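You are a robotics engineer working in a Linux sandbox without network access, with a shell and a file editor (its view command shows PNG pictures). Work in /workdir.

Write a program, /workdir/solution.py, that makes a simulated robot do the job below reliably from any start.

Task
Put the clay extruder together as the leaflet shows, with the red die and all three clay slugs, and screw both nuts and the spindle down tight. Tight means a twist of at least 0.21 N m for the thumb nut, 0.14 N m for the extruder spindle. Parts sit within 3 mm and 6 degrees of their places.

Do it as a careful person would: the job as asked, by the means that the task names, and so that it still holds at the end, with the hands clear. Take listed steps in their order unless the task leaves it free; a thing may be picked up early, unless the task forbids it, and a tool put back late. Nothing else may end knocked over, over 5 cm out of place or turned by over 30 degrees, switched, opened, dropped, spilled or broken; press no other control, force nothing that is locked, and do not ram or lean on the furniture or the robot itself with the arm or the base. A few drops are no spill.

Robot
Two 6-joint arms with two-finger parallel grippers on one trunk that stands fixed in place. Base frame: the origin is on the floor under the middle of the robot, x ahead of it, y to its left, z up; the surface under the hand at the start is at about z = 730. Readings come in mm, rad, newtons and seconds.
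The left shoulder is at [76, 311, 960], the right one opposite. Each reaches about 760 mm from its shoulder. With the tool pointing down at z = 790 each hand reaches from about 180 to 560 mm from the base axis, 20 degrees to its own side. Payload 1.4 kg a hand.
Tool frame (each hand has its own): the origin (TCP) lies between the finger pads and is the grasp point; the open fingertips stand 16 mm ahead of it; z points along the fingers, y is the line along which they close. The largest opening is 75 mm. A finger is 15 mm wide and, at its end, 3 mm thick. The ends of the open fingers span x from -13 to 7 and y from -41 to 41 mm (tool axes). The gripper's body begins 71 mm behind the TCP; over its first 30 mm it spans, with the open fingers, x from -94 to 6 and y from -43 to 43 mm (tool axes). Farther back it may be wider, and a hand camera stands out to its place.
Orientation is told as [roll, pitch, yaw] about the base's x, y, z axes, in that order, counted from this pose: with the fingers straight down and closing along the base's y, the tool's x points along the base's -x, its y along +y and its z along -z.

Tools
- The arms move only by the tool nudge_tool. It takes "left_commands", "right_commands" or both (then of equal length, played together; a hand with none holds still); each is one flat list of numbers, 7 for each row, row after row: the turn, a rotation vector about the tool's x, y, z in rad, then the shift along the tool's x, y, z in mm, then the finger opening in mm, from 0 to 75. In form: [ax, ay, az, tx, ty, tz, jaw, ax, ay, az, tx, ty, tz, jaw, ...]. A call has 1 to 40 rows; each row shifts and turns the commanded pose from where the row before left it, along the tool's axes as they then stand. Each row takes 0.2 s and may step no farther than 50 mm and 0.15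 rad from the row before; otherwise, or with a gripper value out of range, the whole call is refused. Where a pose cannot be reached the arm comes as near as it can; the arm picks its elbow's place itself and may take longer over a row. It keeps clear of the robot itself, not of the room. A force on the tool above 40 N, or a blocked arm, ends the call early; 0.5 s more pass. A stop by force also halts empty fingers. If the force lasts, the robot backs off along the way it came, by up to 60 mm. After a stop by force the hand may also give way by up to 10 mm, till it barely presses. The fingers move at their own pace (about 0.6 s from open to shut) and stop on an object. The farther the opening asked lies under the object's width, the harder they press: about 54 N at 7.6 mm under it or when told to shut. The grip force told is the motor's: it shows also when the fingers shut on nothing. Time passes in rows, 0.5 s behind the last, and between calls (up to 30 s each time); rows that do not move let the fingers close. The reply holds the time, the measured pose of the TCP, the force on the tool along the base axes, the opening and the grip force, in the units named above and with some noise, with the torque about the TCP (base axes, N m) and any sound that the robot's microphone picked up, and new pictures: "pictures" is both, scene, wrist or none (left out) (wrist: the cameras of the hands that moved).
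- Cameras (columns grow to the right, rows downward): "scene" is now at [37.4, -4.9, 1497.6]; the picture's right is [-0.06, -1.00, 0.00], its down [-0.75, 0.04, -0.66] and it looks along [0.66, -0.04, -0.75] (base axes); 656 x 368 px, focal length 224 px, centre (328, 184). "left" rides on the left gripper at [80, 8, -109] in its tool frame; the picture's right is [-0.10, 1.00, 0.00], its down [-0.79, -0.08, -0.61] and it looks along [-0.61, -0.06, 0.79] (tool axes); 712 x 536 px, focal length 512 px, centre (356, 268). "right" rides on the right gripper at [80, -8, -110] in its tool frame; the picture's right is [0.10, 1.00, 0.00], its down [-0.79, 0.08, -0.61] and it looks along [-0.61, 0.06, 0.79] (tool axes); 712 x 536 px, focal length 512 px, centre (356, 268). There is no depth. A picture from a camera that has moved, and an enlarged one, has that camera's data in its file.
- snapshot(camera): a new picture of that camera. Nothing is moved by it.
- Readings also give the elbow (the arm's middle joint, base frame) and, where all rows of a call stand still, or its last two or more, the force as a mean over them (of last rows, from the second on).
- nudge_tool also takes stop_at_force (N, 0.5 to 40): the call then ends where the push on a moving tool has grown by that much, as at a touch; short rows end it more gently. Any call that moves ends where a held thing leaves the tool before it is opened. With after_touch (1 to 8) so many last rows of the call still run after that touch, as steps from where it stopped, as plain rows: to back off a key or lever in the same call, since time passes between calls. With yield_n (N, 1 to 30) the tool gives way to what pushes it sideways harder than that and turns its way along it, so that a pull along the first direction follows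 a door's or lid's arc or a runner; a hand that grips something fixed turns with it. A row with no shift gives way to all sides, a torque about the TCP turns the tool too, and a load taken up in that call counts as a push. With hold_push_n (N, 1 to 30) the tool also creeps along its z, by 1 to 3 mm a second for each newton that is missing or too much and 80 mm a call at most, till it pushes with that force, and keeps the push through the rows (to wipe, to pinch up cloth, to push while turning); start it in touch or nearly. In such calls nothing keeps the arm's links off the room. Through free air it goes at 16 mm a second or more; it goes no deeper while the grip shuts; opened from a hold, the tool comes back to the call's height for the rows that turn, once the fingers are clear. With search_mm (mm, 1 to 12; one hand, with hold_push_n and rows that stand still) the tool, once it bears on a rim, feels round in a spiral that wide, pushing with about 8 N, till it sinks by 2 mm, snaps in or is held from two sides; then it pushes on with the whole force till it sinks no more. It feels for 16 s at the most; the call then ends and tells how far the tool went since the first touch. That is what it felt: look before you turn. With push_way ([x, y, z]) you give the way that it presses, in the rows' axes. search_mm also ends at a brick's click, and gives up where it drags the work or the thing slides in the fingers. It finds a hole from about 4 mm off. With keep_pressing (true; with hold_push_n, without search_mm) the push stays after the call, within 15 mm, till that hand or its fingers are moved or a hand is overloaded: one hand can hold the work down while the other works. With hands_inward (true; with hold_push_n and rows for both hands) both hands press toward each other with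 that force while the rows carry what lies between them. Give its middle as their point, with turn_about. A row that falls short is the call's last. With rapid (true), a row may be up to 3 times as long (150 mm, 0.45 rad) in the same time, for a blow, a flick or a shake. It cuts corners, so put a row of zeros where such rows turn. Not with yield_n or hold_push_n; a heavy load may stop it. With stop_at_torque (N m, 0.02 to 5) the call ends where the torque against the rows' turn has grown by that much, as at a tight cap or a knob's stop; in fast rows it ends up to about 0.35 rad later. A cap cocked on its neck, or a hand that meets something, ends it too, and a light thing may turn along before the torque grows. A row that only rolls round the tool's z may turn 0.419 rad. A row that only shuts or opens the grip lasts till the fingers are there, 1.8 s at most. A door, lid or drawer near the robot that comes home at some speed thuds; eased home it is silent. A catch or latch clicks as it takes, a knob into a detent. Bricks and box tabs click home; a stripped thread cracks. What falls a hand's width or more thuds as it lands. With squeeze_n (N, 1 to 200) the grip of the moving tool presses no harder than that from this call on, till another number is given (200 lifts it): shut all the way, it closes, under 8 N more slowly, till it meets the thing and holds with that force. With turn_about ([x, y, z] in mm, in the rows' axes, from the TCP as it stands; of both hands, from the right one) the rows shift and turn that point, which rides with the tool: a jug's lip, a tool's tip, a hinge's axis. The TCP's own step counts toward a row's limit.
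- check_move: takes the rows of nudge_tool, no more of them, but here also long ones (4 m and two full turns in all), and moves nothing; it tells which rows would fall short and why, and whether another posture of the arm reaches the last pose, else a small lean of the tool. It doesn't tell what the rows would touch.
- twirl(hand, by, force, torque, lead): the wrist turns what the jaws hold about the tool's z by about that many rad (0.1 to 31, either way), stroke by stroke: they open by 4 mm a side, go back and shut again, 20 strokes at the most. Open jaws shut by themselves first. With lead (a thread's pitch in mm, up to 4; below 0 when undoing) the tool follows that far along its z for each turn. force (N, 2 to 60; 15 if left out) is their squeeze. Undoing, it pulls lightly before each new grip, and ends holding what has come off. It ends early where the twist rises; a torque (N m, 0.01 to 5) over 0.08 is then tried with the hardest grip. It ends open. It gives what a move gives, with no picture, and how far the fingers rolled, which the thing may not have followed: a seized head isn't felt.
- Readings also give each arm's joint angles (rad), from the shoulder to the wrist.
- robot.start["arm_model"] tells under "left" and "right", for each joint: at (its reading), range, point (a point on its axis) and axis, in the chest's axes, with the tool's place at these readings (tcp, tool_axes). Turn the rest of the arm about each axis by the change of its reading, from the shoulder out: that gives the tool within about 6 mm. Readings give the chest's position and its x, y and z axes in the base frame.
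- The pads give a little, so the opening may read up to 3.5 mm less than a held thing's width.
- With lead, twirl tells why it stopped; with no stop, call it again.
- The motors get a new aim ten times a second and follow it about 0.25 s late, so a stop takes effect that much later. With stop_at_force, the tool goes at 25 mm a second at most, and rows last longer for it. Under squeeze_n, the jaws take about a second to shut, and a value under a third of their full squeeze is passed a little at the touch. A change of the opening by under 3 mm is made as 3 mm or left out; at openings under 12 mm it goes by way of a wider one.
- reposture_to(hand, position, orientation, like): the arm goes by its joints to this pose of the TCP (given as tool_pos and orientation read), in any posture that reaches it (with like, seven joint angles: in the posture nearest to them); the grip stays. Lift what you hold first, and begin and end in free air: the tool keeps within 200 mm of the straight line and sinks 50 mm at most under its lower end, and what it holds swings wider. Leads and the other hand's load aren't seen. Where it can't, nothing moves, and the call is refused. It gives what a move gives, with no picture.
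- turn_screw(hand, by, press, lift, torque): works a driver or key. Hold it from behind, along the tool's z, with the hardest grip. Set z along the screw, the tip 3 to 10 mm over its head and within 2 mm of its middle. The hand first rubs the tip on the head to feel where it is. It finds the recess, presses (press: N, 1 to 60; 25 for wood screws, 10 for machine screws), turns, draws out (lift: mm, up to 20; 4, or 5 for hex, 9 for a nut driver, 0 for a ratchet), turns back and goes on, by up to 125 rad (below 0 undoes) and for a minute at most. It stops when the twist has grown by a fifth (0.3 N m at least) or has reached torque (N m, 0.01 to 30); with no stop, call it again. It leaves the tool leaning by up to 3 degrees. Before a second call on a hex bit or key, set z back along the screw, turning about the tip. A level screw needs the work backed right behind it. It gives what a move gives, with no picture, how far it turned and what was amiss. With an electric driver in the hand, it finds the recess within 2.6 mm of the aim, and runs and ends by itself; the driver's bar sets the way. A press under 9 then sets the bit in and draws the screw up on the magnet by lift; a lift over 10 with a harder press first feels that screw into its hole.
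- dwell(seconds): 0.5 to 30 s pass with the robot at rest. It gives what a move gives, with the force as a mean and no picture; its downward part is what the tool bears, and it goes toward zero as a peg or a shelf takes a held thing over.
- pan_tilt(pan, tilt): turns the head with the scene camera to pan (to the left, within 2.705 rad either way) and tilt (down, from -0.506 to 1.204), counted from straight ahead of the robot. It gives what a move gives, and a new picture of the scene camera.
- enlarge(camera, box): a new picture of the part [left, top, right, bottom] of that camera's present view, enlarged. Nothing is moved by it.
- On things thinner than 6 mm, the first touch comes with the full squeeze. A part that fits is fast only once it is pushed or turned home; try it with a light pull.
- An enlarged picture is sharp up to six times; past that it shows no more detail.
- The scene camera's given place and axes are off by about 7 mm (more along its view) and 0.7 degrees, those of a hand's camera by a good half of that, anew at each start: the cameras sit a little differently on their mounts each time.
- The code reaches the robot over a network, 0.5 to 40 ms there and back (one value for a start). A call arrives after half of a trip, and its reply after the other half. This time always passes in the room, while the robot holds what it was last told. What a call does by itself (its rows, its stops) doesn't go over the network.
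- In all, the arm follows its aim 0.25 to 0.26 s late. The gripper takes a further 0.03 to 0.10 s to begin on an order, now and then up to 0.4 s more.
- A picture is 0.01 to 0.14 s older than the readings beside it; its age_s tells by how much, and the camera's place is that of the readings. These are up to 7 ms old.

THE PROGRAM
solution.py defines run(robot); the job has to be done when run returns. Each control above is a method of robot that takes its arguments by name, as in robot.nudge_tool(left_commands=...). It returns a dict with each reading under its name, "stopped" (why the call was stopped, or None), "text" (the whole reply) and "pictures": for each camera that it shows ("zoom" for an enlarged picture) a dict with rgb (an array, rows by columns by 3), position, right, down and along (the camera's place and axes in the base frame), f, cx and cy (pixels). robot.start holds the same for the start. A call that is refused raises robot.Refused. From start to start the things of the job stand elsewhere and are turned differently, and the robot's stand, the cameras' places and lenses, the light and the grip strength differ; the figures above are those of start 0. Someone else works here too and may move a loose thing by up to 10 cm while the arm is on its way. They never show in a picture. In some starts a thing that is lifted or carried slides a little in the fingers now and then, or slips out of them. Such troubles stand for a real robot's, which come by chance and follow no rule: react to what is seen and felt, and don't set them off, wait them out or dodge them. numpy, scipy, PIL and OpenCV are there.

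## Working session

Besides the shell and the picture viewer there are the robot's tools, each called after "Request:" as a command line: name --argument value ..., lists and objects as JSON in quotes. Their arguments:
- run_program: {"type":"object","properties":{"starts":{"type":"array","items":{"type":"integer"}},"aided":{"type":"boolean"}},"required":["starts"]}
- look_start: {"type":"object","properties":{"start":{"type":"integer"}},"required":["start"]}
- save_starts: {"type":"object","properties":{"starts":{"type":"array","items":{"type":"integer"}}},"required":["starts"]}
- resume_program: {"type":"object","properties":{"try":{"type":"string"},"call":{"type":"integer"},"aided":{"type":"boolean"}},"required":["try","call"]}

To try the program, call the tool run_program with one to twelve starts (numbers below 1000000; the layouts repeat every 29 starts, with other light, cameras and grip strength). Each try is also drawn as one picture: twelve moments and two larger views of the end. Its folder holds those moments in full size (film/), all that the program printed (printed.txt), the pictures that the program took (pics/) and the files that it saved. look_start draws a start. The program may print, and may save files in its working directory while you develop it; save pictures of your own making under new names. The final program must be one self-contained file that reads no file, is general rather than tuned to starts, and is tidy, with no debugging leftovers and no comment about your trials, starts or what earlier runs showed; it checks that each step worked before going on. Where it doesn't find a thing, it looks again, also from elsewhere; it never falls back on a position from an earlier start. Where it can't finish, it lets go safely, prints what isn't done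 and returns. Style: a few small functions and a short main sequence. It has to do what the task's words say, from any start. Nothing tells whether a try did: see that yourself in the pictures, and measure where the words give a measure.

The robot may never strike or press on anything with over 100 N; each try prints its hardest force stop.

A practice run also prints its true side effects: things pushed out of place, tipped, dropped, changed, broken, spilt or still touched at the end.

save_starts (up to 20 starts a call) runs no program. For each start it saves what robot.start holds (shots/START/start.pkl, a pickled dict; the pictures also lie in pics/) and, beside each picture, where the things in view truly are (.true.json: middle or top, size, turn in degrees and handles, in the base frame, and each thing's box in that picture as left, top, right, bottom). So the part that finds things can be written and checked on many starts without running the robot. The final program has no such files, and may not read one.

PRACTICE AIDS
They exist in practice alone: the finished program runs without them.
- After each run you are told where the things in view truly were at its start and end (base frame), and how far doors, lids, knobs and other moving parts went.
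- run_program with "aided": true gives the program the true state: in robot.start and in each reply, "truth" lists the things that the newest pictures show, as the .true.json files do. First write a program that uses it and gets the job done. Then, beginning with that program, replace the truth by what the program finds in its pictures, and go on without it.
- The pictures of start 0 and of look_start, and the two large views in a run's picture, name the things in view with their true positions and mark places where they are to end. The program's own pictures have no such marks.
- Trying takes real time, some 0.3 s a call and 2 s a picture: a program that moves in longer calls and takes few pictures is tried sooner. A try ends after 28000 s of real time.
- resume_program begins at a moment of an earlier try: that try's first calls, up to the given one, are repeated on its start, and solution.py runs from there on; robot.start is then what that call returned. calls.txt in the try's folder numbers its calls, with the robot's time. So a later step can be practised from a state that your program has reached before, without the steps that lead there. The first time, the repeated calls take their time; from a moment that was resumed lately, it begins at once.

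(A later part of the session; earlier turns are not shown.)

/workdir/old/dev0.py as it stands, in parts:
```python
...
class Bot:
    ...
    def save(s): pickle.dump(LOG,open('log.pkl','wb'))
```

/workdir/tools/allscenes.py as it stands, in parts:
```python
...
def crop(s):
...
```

Request:
run_program --starts '[91,92,93,94,95,96,97,98,99,100,101,102]' --aided false

```text
start 91: the program ran to its end; ended at 1452 s after 980 calls; force stops 0; side effects: none; picture: runs/042_start91/film.png
truly, at the start (base frame, mm): extruder stand middle [442.0, 25.0, 834.0], turned 83.0 degrees; extruder die middle [393.0, 225.0, 749.0], turned 106.0 degrees; extruder barrel middle [430.0, 376.0, 772.0], turned 95.0 degrees; clay slug middle [395.0, 149.0, 753.0], turned -177.0 degrees; clay slug middle [593.0, 206.0, 748.0], turned -130.0 degrees; clay slug middle [480.0, 195.0, 753.0], turned 45.0 degrees; extruder piston middle [566.0, 10.0, 753.0], turned -177.0 degrees; extruder yoke middle [589.0, -101.0, 750.0], turned -106.0 degrees; thumb nut middle [559.0, -226.0, 751.0], turned -156.0 degrees; thumb nut middle [348.0, -73.0, 742.0], turned -77.0 degrees; extruder spindle middle [518.0, -326.0, 750.0], turned -43.0 degrees; extruder board middle [470.0, 15.0, 753.0], turned -90.0 degrees; extruder die middle [394.0, 308.0, 749.0], turned -90.0 degrees; extruder die middle [546.0, 308.0, 749.0], turned -90.0 degrees
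truly, at the end (base frame, mm): extruder stand middle [443.0, 25.0, 834.0], turned 83.0 degrees; extruder die middle [443.0, 25.0, 802.0], turned 163.0 degrees; extruder barrel middle [444.0, 25.0, 841.0], turned 21.0 degrees; clay slug middle [443.0, 26.0, 842.0], turned 179.0 degrees; extruder piston middle [443.0, 25.0, 886.0], turned -53.0 degrees; extruder yoke middle [443.0, 25.0, 912.0], turned -98.0 degrees; thumb nut middle [436.0, -31.0, 925.0], turned -167.0 degrees; thumb nut middle [450.0, 80.0, 925.0], turned -54.0 degrees; extruder spindle middle [443.0, 25.0, 949.0], turned 153.0 degrees; extruder die middle [395.0, 308.0, 749.0], turned -90.0 degrees; extruder die middle [547.0, 308.0, 749.0], turned -90.0 degrees
Starting the step over: the slug isn't where it was.
The nut took a twist of 0.43 N m.
The nut took a twist of 0.53 N m.
The spindle took a twist of 0.75 N m.
The extruder is put together and screwed tight.

start 92: the program ran to its end; ended at 1526 s after 1019 calls; force stops 0; side effects: none; picture: runs/042_start92/film.png
truly, at the start (base frame, mm): extruder stand middle [470.0, 15.0, 834.0], turned -90.0 degrees; extruder die middle [469.0, 365.0, 743.0], turned -66.0 degrees; extruder barrel middle [463.0, 225.0, 784.0], turned 63.0 degrees; clay slug middle [627.0, 108.0, 741.0], turned 35.0 degrees; clay slug middle [534.0, 186.0, 753.0], turned -91.0 degrees; clay slug middle [595.0, 179.0, 747.0], turned 131.0 degrees; extruder piston middle [365.0, -70.0, 753.0], turned -58.0 degrees; extruder yoke middle [572.0, -142.0, 752.0], turned -29.0 degrees; thumb nut middle [434.0, -127.0, 751.0], turned 165.0 degrees; thumb nut middle [591.0, -45.0, 744.0], turned -97.0 degrees; extruder spindle middle [478.0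, -258.0, 757.0], turned -73.0 degrees; extruder die middle [394.0, 308.0, 749.0], turned -90.0 degrees; extruder die middle [546.0, 308.0, 749.0], turned -90.0 degrees
truly, at the end (base frame, mm): extruder stand middle [471.0, 15.0, 834.0], turned -90.0 degrees; extruder barrel middle [472.0, 15.0, 841.0], turned 107.0 degrees; extruder piston middle [472.0, 14.0, 886.0], turned -44.0 degrees; extruder yoke middle [472.0, 15.0, 912.0], turned -90.0 degrees; thumb nut middle [471.0, 71.0, 925.0], turned 132.0 degrees; thumb nut middle [471.0, -41.0, 925.0], turned -100.0 degrees; extruder spindle middle [472.0, 15.0, 949.0], turned -130.0 degrees; extruder die middle [395.0, 308.0, 749.0], turned -90.0 degrees; extruder die middle [547.0, 308.0, 749.0], turned -90.0 degrees
The nut took a twist of 0.54 N m.
Starting the step over: the nut slipped out of the fingers.
The nut took a twist of 0.71 N m.
The spindle took a twist of 0.79 N m.
The extruder is put together and screwed tight.

start 93: the program ran to its end; ended at 1461 s after 963 calls; force stops 0; side effects: none; picture: runs/042_start93/film.png
truly, at the start (base frame, mm): extruder stand middle [510.0, 89.0, 834.0], turned 5.0 degrees; extruder die middle [466.0, 445.0, 737.0], turned 107.0 degrees; extruder barrel middle [468.0, 291.0, 784.0], turned 115.0 degrees; clay slug middle [633.0, 157.0, 741.0], turned 19.0 degrees; clay slug middle [516.0, 189.0, 753.0], turned -153.0 degrees; clay slug middle [558.0, 288.0, 753.0], turned -89.0 degrees; extruder piston middle [362.0, -169.0, 753.0], turned -117.0 degrees; extruder yoke middle [576.0, -153.0, 752.0], turned 85.0 degrees; thumb nut middle [373.0, -16.0, 751.0], turned 30.0 degrees; thumb nut middle [430.0, -55.0, 751.0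], turned -91.0 degrees; extruder spindle middle [373.0, -254.0, 750.0], turned 70.0 degrees; extruder die middle [394.0, 358.0, 749.0], turned -90.0 degrees; extruder board middle [470.0, 65.0, 753.0], turned -90.0 degrees; extruder die middle [546.0, 358.0, 749.0], turned -90.0 degrees
truly, at the end (base frame, mm): extruder stand middle [510.0, 89.0, 834.0], turned 4.0 degrees; extruder barrel middle [511.0, 88.0, 841.0], turned 11.0 degrees; clay slug middle [511.0, 87.0, 864.0], turned 41.0 degrees; clay slug middle [510.0, 87.0, 820.0], turned -139.0 degrees; clay slug middle [512.0, 88.0, 842.0], turned -86.0 degrees; extruder piston middle [511.0, 87.0, 886.0], turned -83.0 degrees; extruder yoke middle [510.0, 89.0, 912.0], turned 4.0 degrees; thumb nut middle [454.0, 85.0, 925.0], turned -7.0 degrees; extruder spindle middle [510.0, 89.0, 949.0], turned -154.0 degrees; extruder die middle [394.0, 358.0, 749.0], turned -90.0 degrees; extruder die middle [546.0, 358.0, 749.0], turned -90.0 degrees
The nut took a twist of 0.51 N m.
The nut took a twist of 0.67 N m.
The spindle took a twist of 0.80 N m.
The extruder is put together and screwed tight.

start 94: the program ran to its end; ended at 1743 s after 1116 calls; force stops 0; side effects: none; picture: runs/042_start94/film.png
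truly, at the start (base frame, mm): extruder stand middle [420.0, 115.0, 834.0], turned -90.0 degrees; extruder die middle [420.0, 408.0, 749.0], turned -90.0 degrees; extruder barrel middle [385.0, 326.0, 784.0], turned -90.0 degrees; clay slug middle [500.0, 344.0, 753.0], turned 153.0 degrees; clay slug middle [526.0, 210.0, 753.0], turned -12.0 degrees; clay slug middle [422.0, 242.0, 753.0], turned -27.0 degrees; extruder piston middle [539.0, 110.0, 750.0], turned -3.0 degrees; extruder yoke middle [526.0, -85.0, 752.0], turned -41.0 degrees; thumb nut middle [422.0, -20.0, 751.0], turned 90.0 degrees; thumb nut middle [299.0, -78.0, 744.0], turned -69.0 degrees; extruder spindle middle [440.0, -263.0, 745.0], turned -66.0 degrees; extruder board middle [420.0, 115.0, 753.0], turned -90.0 degrees; extruder die middle [344.0, 408.0, 749.0], turned -90.0 degrees; extruder die middle [496.0, 408.0, 749.0], turned -90.0 degrees
truly, at the end (base frame, mm): extruder stand middle [421.0, 115.0, 834.0], turned -90.0 degrees; extruder barrel middle [421.0, 114.0, 841.0], turned -39.0 degrees; clay slug middle [421.0, 114.0, 842.0], turned -18.0 degrees; clay slug middle [422.0, 115.0, 864.0], turned -42.0 degrees; extruder piston middle [421.0, 114.0, 886.0], turned 3.0 degrees; extruder yoke middle [421.0, 115.0, 912.0], turned -90.0 degrees; thumb nut middle [420.0, 59.0, 925.0], turned 83.0 degrees; thumb nut middle [421.0, 171.0, 925.0], turned 135.0 degrees; extruder spindle middle [421.0, 115.0, 949.0], turned 159.0 degrees; extruder die middle [345.0, 408.0, 749.0], turned -90.0 degrees; extruder die middle [497.0, 408.0, 749.0], turned -90.0 degrees; blue t-shirt middle [628.0, -476.0, 762.0], its own corners (two of the hem, then the upper outer ends) [[549.0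, -480.0, 731.0], [621.0, -472.0, 731.0], [677.0, -574.0, 731.0], [573.0, -399.0, 731.0]], the middle of its top edge [712.0, -498.0, 735.0], 20% lying open; extruder board middle [420.0, 115.0, 753.0], turned -90.0 degrees
The nut took a twist of 0.37 N m.
Starting the step over: the nut slipped out of the fingers.
Starting the step over: the nut has slid too far in the fingers.
The nut took a twist of 0.40 N m.
The spindle took a twist of 0.43 N m.
The extruder is put together and screwed tight.

start 95: the program ran to its end; ended at 1454 s after 940 calls; force stops 0; side effects: none; picture: runs/042_start95/film.png
truly, at the start (base frame, mm): extruder stand middle [420.0, 69.0, 834.0], turned -91.0 degrees; extruder die middle [429.0, 405.0, 746.0], turned -132.0 degrees; extruder barrel middle [337.0, 282.0, 784.0], turned 166.0 degrees; clay slug middle [564.0, 270.0, 741.0], turned 145.0 degrees; clay slug middle [460.0, 217.0, 753.0], turned -110.0 degrees; clay slug middle [488.0, 291.0, 753.0], turned 90.0 degrees; extruder piston middle [297.0, 38.0, 749.0], turned 148.0 degrees; extruder yoke middle [519.0, -148.0, 752.0], turned 157.0 degrees; thumb nut middle [524.0, 99.0, 751.0], turned -74.0 degrees; thumb nut middle [522.0, -6.0, 751.0], turned 82.0 degrees; extruder spindle middle [356.0, -288.0, 750.0], turned -126.0 degrees; extruder die middle [351.0, 363.0, 749.0], turned -91.0 degrees; extruder board middle [420.0, 69.0, 753.0], turned -91.0 degrees; extruder die middle [503.0, 360.0, 749.0], turned -91.0 degrees
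truly, at the end (base frame, mm): extruder stand middle [418.0, 69.0, 834.0], turned -93.0 degrees; extruder barrel middle [419.0, 70.0, 841.0], turned 95.0 degrees; clay slug middle [419.0, 70.0, 864.0], turned 116.0 degrees; clay slug middle [419.0, 68.0, 842.0], turned -130.0 degrees; extruder piston middle [419.0, 70.0, 886.0], turned 70.0 degrees; extruder yoke middle [419.0, 69.0, 912.0], turned -94.0 degrees; thumb nut middle [422.0, 125.0, 925.0], turned -88.0 degrees; thumb nut middle [415.0, 13.0, 925.0], turned 26.0 degrees; extruder spindle middle [419.0, 69.0, 949.0], turned -16.0 degrees; extruder die middle [351.0, 364.0, 749.0], turned -91.0 degrees; extruder die middle [503.0, 360.0, 749.0], turned -91.0 degrees; blue t-shirt middle [628.0, -525.0, 762.0], its own corners (two of the hem, then the upper outer ends) [[549.0, -530.0, 731.0], [621.0, -522.0, 731.0], [677.0, -624.0, 731.0], [573.0, -449.0, 731.0]], the middle of its top edge [712.0, -548.0, 735.0], 20% lying open
The nut took a twist of 0.56 N m.
The nut took a twist of 0.50 N m.
The spindle took a twist of 0.77 N m.
The extruder is put together and screwed tight.

start 96: the program ran to its end; ended at 1550 s after 1040 calls; force stops 0; side effects: none; picture: runs/042_start96/film.png
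truly, at the start (base frame, mm): extruder stand middle [517.0, 12.0, 834.0], turned -94.0 degrees; extruder die middle [484.0, 378.0, 737.0], turned 27.0 degrees; extruder barrel middle [495.0, 224.0, 784.0], turned -94.0 degrees; clay slug middle [486.0, 148.0, 753.0], turned -25.0 degrees; clay slug middle [568.0, 182.0, 753.0], turned -160.0 degrees; clay slug middle [637.0, 181.0, 753.0], turned 42.0 degrees; extruder piston middle [635.0, -40.0, 749.0], turned -63.0 degrees; extruder yoke middle [631.0, -190.0, 745.0], turned 87.0 degrees; thumb nut middle [438.0, 95.0, 751.0], turned -93.0 degrees; thumb nut middle [412.0, -101.0, 751.0], turned -16.0 degrees; extruder spindle middle [509.0, -275.0, 757.0], turned -55.0 degrees; extruder die middle [459.0, 309.0, 749.0], turned -94.0 degrees; extruder board middle [517.0, 12.0, 753.0], turned -94.0 degrees
truly, at the end (base frame, mm): extruder stand middle [517.0, 12.0, 834.0], turned -95.0 degrees; extruder barrel middle [518.0, 12.0, 841.0], turned -67.0 degrees; clay slug middle [519.0, 13.0, 842.0], turned -54.0 degrees; clay slug middle [518.0, 12.0, 820.0], turned 179.0 degrees; clay slug middle [519.0, 13.0, 864.0], turned 20.0 degrees; extruder piston middle [519.0, 13.0, 886.0], turned -62.0 degrees; extruder yoke middle [518.0, 11.0, 912.0], turned 85.0 degrees; thumb nut middle [522.0, 68.0, 925.0], turned -115.0 degrees; thumb nut middle [512.0, -43.0, 925.0], turned -53.0 degrees; extruder spindle middle [518.0, 11.0, 949.0], turned -92.0 degrees; extruder die middle [460.0, 309.0, 749.0], turned -94.0 degrees; extruder die middle [612.0, 300.0, 749.0], turned -94.0 degrees
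Starting the step over: the slug slipped out of the fingers.
The nut took a twist of 0.23 N m.
The nut took a twist of 0.37 N m.
The spindle took a twist of 0.84 N m.
The extruder is put together and screwed tight.

start 97: the program ran to its end; ended at 1493 s after 970 calls; force stops 0; side effects: none; picture: runs/042_start97/film.png
truly, at the start (base frame, mm): extruder stand middle [470.0, 15.0, 834.0], turned -90.0 degrees; extruder die middle [430.0, 374.0, 737.0], turned 86.0 degrees; extruder barrel middle [450.0, 224.0, 784.0], turned -84.0 degrees; clay slug middle [568.0, 138.0, 753.0], turned -56.0 degrees; clay slug middle [456.0, 144.0, 753.0], turned -107.0 degrees; clay slug middle [540.0, 208.0, 753.0], turned 59.0 degrees; extruder piston middle [374.0, 25.0, 753.0], turned -96.0 degrees; extruder yoke middle [573.0, -191.0, 752.0], turned 138.0 degrees; thumb nut middle [402.0, -114.0, 751.0], turned -70.0 degrees; thumb nut middle [348.0, -142.0, 742.0], turned -151.0 degrees; extruder spindle middle [428.0, -229.0, 757.0], turned 24.0 degrees; extruder die middle [394.0, 308.0, 749.0], turned -90.0 degrees; extruder board middle [470.0, 15.0, 753.0], turned -90.0 degrees; extruder die middle [546.0, 308.0, 749.0], turned -90.0 degrees
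truly, at the end (base frame, mm): extruder stand middle [470.0, 15.0, 834.0], turned -91.0 degrees; extruder barrel middle [471.0, 15.0, 841.0], turned -129.0 degrees; clay slug middle [472.0, 15.0, 864.0], turned -63.0 degrees; clay slug middle [470.0, 14.0, 842.0], turned -130.0 degrees; clay slug middle [470.0, 15.0, 820.0], turned 40.0 degrees; extruder piston middle [470.0, 15.0, 886.0], turned -61.0 degrees; extruder yoke middle [470.0, 15.0, 912.0], turned -91.0 degrees; thumb nut middle [471.0, 71.0, 925.0], turned -79.0 degrees; thumb nut middle [469.0, -41.0, 925.0], turned -32.0 degrees; extruder spindle middle [470.0, 15.0, 949.0], turned -91.0 degrees; extruder die middle [394.0, 308.0, 749.0], turned -90.0 degrees; extruder die middle [546.0, 308.0, 749.0], turned -90.0 degrees
Starting the step over: the fingers didn't close on the slug.
The nut took a twist of 0.60 N m.
The nut took a twist of 0.36 N m.
The spindle took a twist of 1.02 N m.
The extruder is put together and screwed tight.

start 98: the program ran to its end; ended at 1504 s after 938 calls; force stops 0; side effects: none; picture: runs/042_start98/film.png
truly, at the start (base frame, mm): extruder stand middle [468.0, 87.0, 834.0], turned -173.0 degrees; extruder die middle [465.0, 408.0, 744.0], turned 153.0 degrees; extruder barrel middle [453.0, 285.0, 784.0], turned 22.0 degrees; clay slug middle [401.0, 185.0, 753.0], turned -160.0 degrees; clay slug middle [579.0, 211.0, 753.0], turned -83.0 degrees; clay slug middle [485.0, 194.0, 753.0], turned -170.0 degrees; extruder piston middle [410.0, -109.0, 753.0], turned 12.0 degrees; extruder yoke middle [538.0, -125.0, 752.0], turned -93.0 degrees; thumb nut middle [348.0, 78.0, 742.0], turned 79.0 degrees; thumb nut middle [591.0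, -150.0, 744.0], turned 37.0 degrees; extruder spindle middle [401.0, -318.0, 745.0], turned 24.0 degrees; extruder die middle [394.0, 358.0, 749.0], turned -90.0 degrees; extruder board middle [470.0, 65.0, 753.0], turned -90.0 degrees; extruder die middle [546.0, 358.0, 749.0], turned -90.0 degrees
truly, at the end (base frame, mm): extruder stand middle [468.0, 87.0, 834.0], turned -173.0 degrees; extruder barrel middle [469.0, 86.0, 841.0], turned -98.0 degrees; clay slug middle [469.0, 85.0, 864.0], turned -122.0 degrees; clay slug middle [469.0, 87.0, 820.0], turned -172.0 degrees; extruder piston middle [469.0, 86.0, 886.0], turned -111.0 degrees; extruder yoke middle [468.0, 87.0, 912.0], turned -173.0 degrees; thumb nut middle [413.0, 80.0, 925.0], turned 13.0 degrees; extruder spindle middle [468.0, 87.0, 949.0], turned 107.0 degrees; extruder die middle [394.0, 358.0, 749.0], turned -90.0 degrees; extruder die middle [546.0, 358.0, 749.0], turned -90.0 degrees
The nut took a twist of 0.57 N m.
The nut took a twist of 0.38 N m.
The spindle took a twist of 0.50 N m.
The extruder is put together and screwed tight.

start 99: the program ran to its end; ended at 1484 s after 1002 calls; force stops 0; side effects: none; picture: runs/042_start99/film.png
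truly, at the start (base frame, mm): extruder stand middle [520.0, -35.0, 834.0], turned -90.0 degrees; extruder die middle [526.0, 339.0, 737.0], turned -83.0 degrees; extruder barrel middle [434.0, 184.0, 784.0], turned -20.0 degrees; clay slug middle [592.0, 100.0, 753.0], turned 122.0 degrees; clay slug middle [675.0, 155.0, 741.0], turned -51.0 degrees; clay slug middle [570.0, 170.0, 753.0], turned -90.0 degrees; extruder piston middle [419.0, 92.0, 753.0], turned 119.0 degrees; extruder yoke middle [531.0, -174.0, 752.0], turned 8.0 degrees; thumb nut middle [418.0, -13.0, 751.0], turned -1.0 degrees; thumb nut middle [615.0, -99.0, 751.0], turned -59.0 degrees; extruder spindle middle [587.0, -385.0, 751.0], turned -45.0 degrees; extruder board middle [520.0, -35.0, 753.0], turned -90.0 degrees; extruder die middle [444.0, 258.0, 749.0], turned -90.0 degrees
truly, at the end (base frame, mm): extruder stand middle [520.0, -35.0, 834.0], turned -91.0 degrees; extruder barrel middle [521.0, -35.0, 841.0], turned -65.0 degrees; clay slug middle [520.0, -36.0, 842.0], turned 115.0 degrees; clay slug middle [520.0, -35.0, 864.0], turned -63.0 degrees; clay slug middle [521.0, -34.0, 820.0], turned -107.0 degrees; extruder piston middle [521.0, -34.0, 886.0], turned 82.0 degrees; extruder yoke middle [521.0, -35.0, 912.0], turned 89.0 degrees; thumb nut middle [519.0, -91.0, 925.0], turned -63.0 degrees; thumb nut middle [520.0, 21.0, 925.0], turned -121.0 degrees; extruder spindle middle [521.0, -35.0, 949.0], turned -71.0 degrees; extruder die middle [444.0, 258.0, 749.0], turned -90.0 degrees; extruder die middle [596.0, 258.0, 749.0], turned -90.0 degrees
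Starting the step over: the die isn't where it was.
Starting the step over: the piston slipped out of the fingers.
The nut took a twist of 0.64 N m.
The nut took a twist of 0.49 N m.
The spindle took a twist of 1.08 N m.
The extruder is put together and screwed tight.

start 100: the program ran to its end; ended at 1571 s after 1074 calls; force stops 0; side effects: none; picture: runs/042_start100/film.png
truly, at the start (base frame, mm): extruder stand middle [565.0, -21.0, 834.0], turned -12.0 degrees; extruder die middle [564.0, 379.0, 737.0], turned 174.0 degrees; extruder barrel middle [485.0, 226.0, 784.0], turned -90.0 degrees; clay slug middle [467.0, 133.0, 753.0], turned 70.0 degrees; clay slug middle [669.0, 99.0, 741.0], turned 48.0 degrees; clay slug middle [624.0, 177.0, 753.0], turned 134.0 degrees; extruder piston middle [396.0, -130.0, 748.0], turned 22.0 degrees; extruder yoke middle [618.0, -217.0, 752.0], turned 76.0 degrees; thumb nut middle [420.0, 51.0, 751.0], turned -100.0 degrees; thumb nut middle [517.0, -194.0, 751.0], turned -13.0 degrees; extruder spindle middle [472.0, -374.0, 745.0], turned -173.0 degrees; extruder die middle [444.0, 308.0, 749.0], turned -90.0 degrees; extruder board middle [520.0, 15.0, 753.0], turned -90.0 degrees; extruder die middle [596.0, 308.0, 749.0], turned -90.0 degrees
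truly, at the end (base frame, mm): extruder stand middle [562.0, -24.0, 834.0], turned -17.0 degrees; extruder barrel middle [563.0, -23.0, 841.0], turned -85.0 degrees; clay slug middle [564.0, -23.0, 864.0], turned 50.0 degrees; clay slug middle [563.0, -24.0, 842.0], turned 130.0 degrees; extruder piston middle [563.0, -23.0, 886.0], turned 86.0 degrees; extruder yoke middle [563.0, -23.0, 912.0], turned -17.0 degrees; thumb nut middle [616.0, -40.0, 925.0], turned -159.0 degrees; thumb nut middle [508.0, -8.0, 925.0], turned -23.0 degrees; extruder spindle middle [563.0, -23.0, 949.0], turned -167.0 degrees; extruder die middle [445.0, 309.0, 749.0], turned -90.0 degrees; extruder die middle [597.0, 309.0, 749.0], turned -90.0 degrees
The nut took a twist of 0.47 N m.
The nut took a twist of 0.29 N m.
The spindle took a twist of 0.64 N m.
The extruder is put together and screwed tight.

start 101: the program ran to its end; ended at 1483 s after 925 calls; force stops 0; side effects: none; picture: runs/042_start101/film.png
truly, at the start (base frame, mm): extruder stand middle [420.0, -85.0, 834.0], turned -90.0 degrees; extruder die middle [432.0, 291.0, 737.0], turned -74.0 degrees; extruder barrel middle [385.0, 126.0, 784.0], turned -90.0 degrees; clay slug middle [542.0, 26.0, 748.0], turned 113.0 degrees; clay slug middle [473.0, 53.0, 753.0], turned -116.0 degrees; clay slug middle [335.0, 9.0, 753.0], turned -3.0 degrees; extruder piston middle [521.0, -68.0, 753.0], turned 17.0 degrees; extruder yoke middle [536.0, -307.0, 751.0], turned -35.0 degrees; thumb nut middle [541.0, -150.0, 744.0], turned 74.0 degrees; thumb nut middle [294.0, -83.0, 745.0], turned -90.0 degrees; extruder spindle middle [295.0, -342.0, 751.0], turned 169.0 degrees; extruder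 die middle [344.0, 208.0, 749.0], turned -90.0 degrees; extruder board middle [420.0, -85.0, 753.0], turned -90.0 degrees; extruder die middle [496.0, 208.0, 749.0], turned -90.0 degrees
truly, at the end (base frame, mm): extruder stand middle [421.0, -85.0, 834.0], turned -90.0 degrees; extruder barrel middle [422.0, -85.0, 841.0], turned -137.0 degrees; clay slug middle [421.0, -86.0, 864.0], turned 65.0 degrees; clay slug middle [422.0, -85.0, 842.0], turned -114.0 degrees; clay slug middle [422.0, -85.0, 820.0], turned -23.0 degrees; extruder piston middle [422.0, -86.0, 886.0], turned -3.0 degrees; extruder yoke middle [422.0, -84.0, 912.0], turned 90.0 degrees; thumb nut middle [421.0, -29.0, 925.0], turned 90.0 degrees; thumb nut middle [421.0, -141.0, 925.0], turned 76.0 degrees; extruder spindle middle [422.0, -84.0, 949.0], turned -119.0 degrees; extruder die middle [345.0, 208.0, 749.0], turned -90.0 degrees; extruder die middle [497.0, 208.0, 749.0], turned -90.0 degrees; extruder board middle [421.0, -85.0, 753.0], turned -90.0 degrees
The nut took a twist of 0.46 N m.
The nut took a twist of 0.46 N m.
The spindle took a twist of 0.51 N m.
The extruder is put together and screwed tight.

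start 102: the program ran to its end; ended at 1445 s after 951 calls; force stops 0; side effects: none; picture: runs/042_start102/film.png
truly, at the start (base frame, mm): extruder stand middle [420.0, 115.0, 834.0], turned -90.0 degrees; extruder die middle [420.0, 408.0, 749.0], turned -90.0 degrees; extruder barrel middle [410.0, 486.0, 772.0], turned -81.0 degrees; clay slug middle [359.0, 309.0, 753.0], turned 9.0 degrees; clay slug middle [551.0, 297.0, 741.0], turned -98.0 degrees; clay slug middle [467.0, 273.0, 753.0], turned 174.0 degrees; extruder piston middle [313.0, -41.0, 753.0], turned 126.0 degrees; extruder yoke middle [505.0, -116.0, 752.0], turned 171.0 degrees; thumb nut middle [516.0, 160.0, 751.0], turned -12.0 degrees; thumb nut middle [297.0, 101.0, 742.0], turned -179.0 degrees; extruder spindle middle [340.0, -288.0, 745.0], turned 172.0 degrees; extruder die middle [344.0, 408.0, 749.0], turned -90.0 degrees; extruder board middle [420.0, 115.0, 753.0], turned -90.0 degrees; extruder die middle [496.0, 408.0, 749.0], turned -90.0 degrees
truly, at the end (base frame, mm): extruder stand middle [422.0, 115.0, 834.0], turned -90.0 degrees; extruder barrel middle [422.0, 114.0, 841.0], turned -142.0 degrees; clay slug middle [421.0, 115.0, 842.0], turned -120.0 degrees; clay slug middle [423.0, 115.0, 820.0], turned 141.0 degrees; extruder piston middle [421.0, 114.0, 886.0], turned 147.0 degrees; extruder yoke middle [421.0, 115.0, 912.0], turned -90.0 degrees; thumb nut middle [421.0, 171.0, 925.0], turned -42.0 degrees; thumb nut middle [422.0, 59.0, 925.0], turned -71.0 degrees; extruder spindle middle [421.0, 115.0, 949.0], turned -90.0 degrees; extruder die middle [345.0, 408.0, 749.0], turned -90.0 degrees; extruder die middle [497.0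, 408.0, 749.0], turned -90.0 degrees; blue t-shirt middle [628.0, -476.0, 762.0], its own corners (two of the hem, then the upper outer ends) [[549.0, -480.0, 731.0], [621.0, -472.0, 731.0], [677.0, -574.0, 731.0], [573.0, -399.0, 731.0]], the middle of its top edge [712.0, -498.0, 735.0], 20% lying open; extruder board middle [421.0, 115.0, 753.0], turned -90.0 degrees
Starting the step over: the fingers didn't close on the slug.
The nut took a twist of 0.57 N m.
The nut took a twist of 0.45 N m.
The spindle took a twist of 0.43 N m.
The extruder is put together and screwed tight.
```

```bash
cd /workdir; cp solution.py old/solution_042.py; cmp solution.py runs/042_start91/solution.py && echo "solution.py is the file that ran"; python - <<'E'
import glob,re
from PIL import Image, ImageDraw
ims=[]
for d in sorted(glob.glob('runs/042_start*'),key=lambda d:int(d.split('start')[1])):
    ps=sorted(glob.glob(d+'/pics/*.png'),key=lambda p:int(re.findall(r'(\d+)_',p.split('/')[-1])[0]))
    im=Image.open(ps[-1]).convert('RGB').crop((128,0,528,368))
    ImageDraw.Draw(im).text((4,4),d.split('_')[1],fill=(255,255,0)); ims.append(im)
W=Image.new('RGB',(400*4,368*3))
for i,im in enumerate(ims): W.paste(im,(400*(i%4),368*(i//4)))
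W.save('/tmp/m.png')
ims=[]
for d in sorted(glob.glob('runs/042_start*'),key=lambda d:int(d.split('start')[1])):
    im=Image.open(sorted(glob.glob(d+'/film/*.png'))[-1]).convert('RGB'); im.thumbnail((540,310))
    ImageDraw.Draw(im).text((4,4),d.split('_')[1],fill=(255,255,0)); ims.append(im)
W=Image.new('RGB',(540*3,310*4))
for i,im in enumerate(ims): W.paste(im,(540*(i%3),310*(i//3)))
W.save('/tmp/m2.png')
E
```

```text
solution.py is the file that ran
```

View /tmp/m.png

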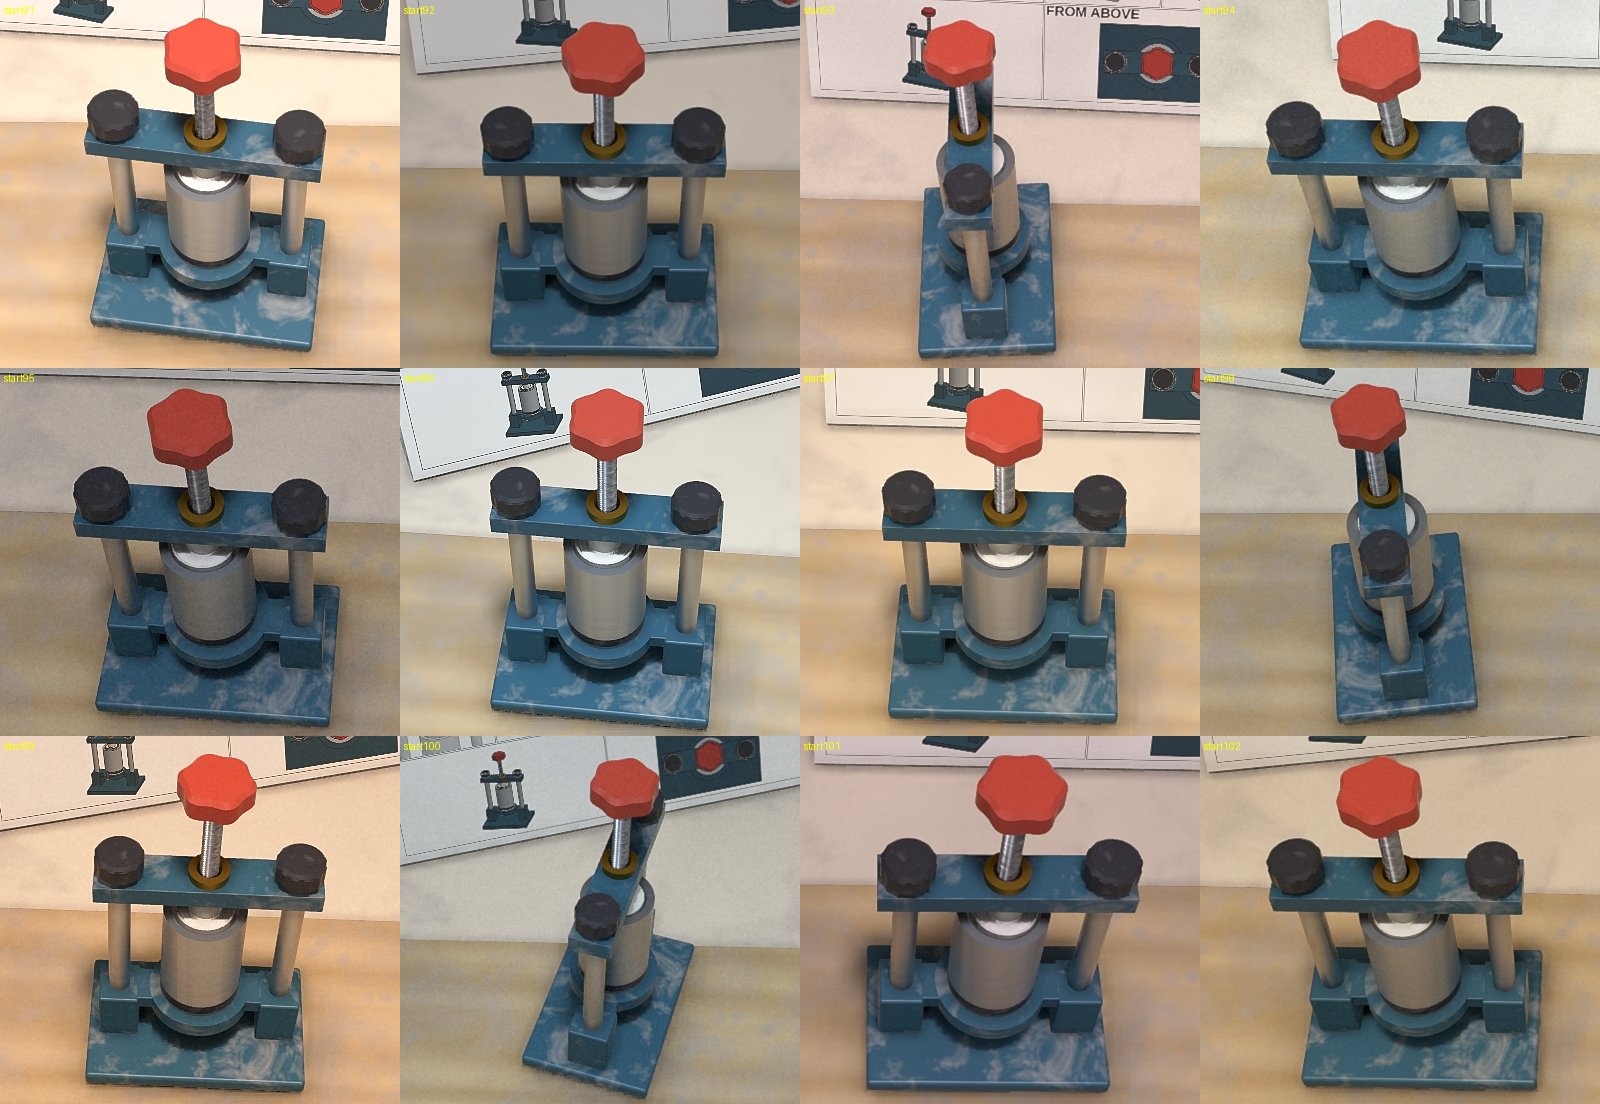

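View /tmp/m2.png

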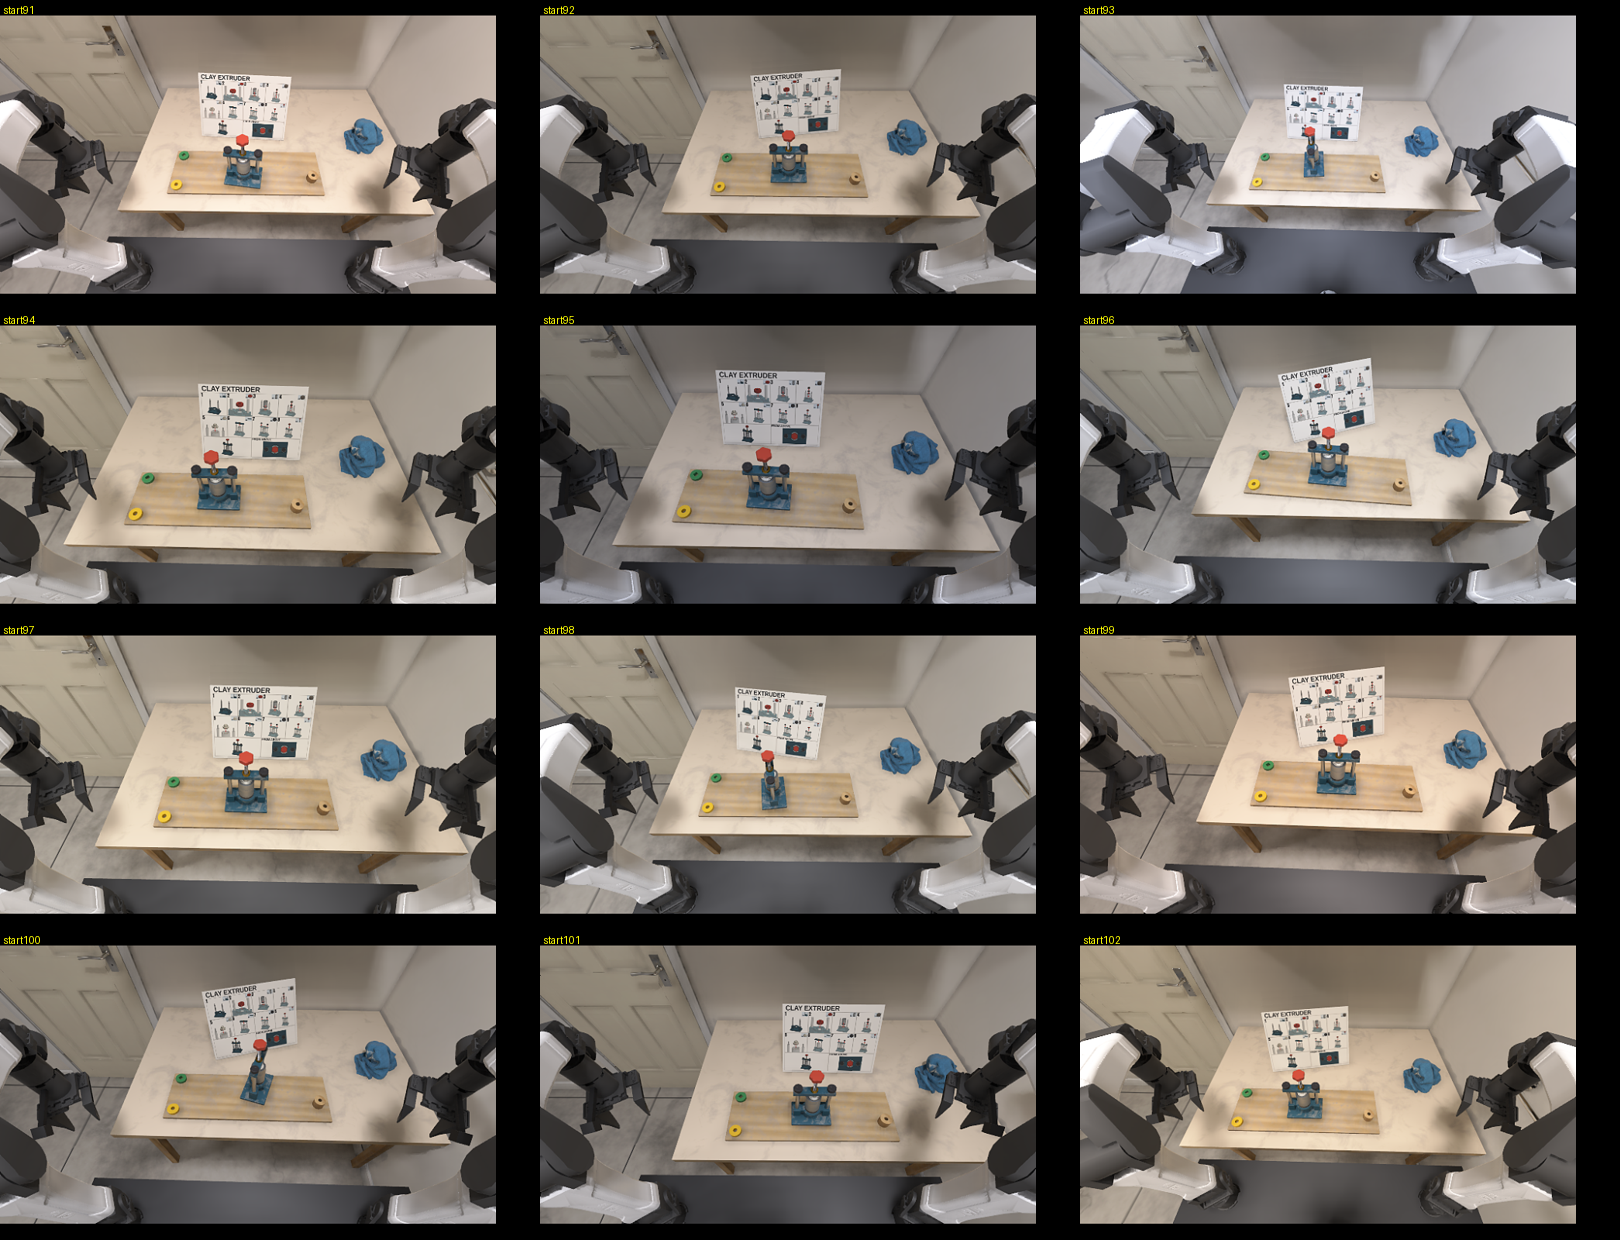

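```bash
cd /workdir && cmp solution.py old/solution_042.py && echo identical && python -c "import ast;ast.parse(open('solution.py').read());print('parses')" && wc -l solution.py && (grep -nE "open\(|np\.load|pickle|imread|imwrite|truth" solution.py || echo "no file access, no use of truth")
```

```text
identical
parses
2001 solution.py
no file access, no use of truth
```

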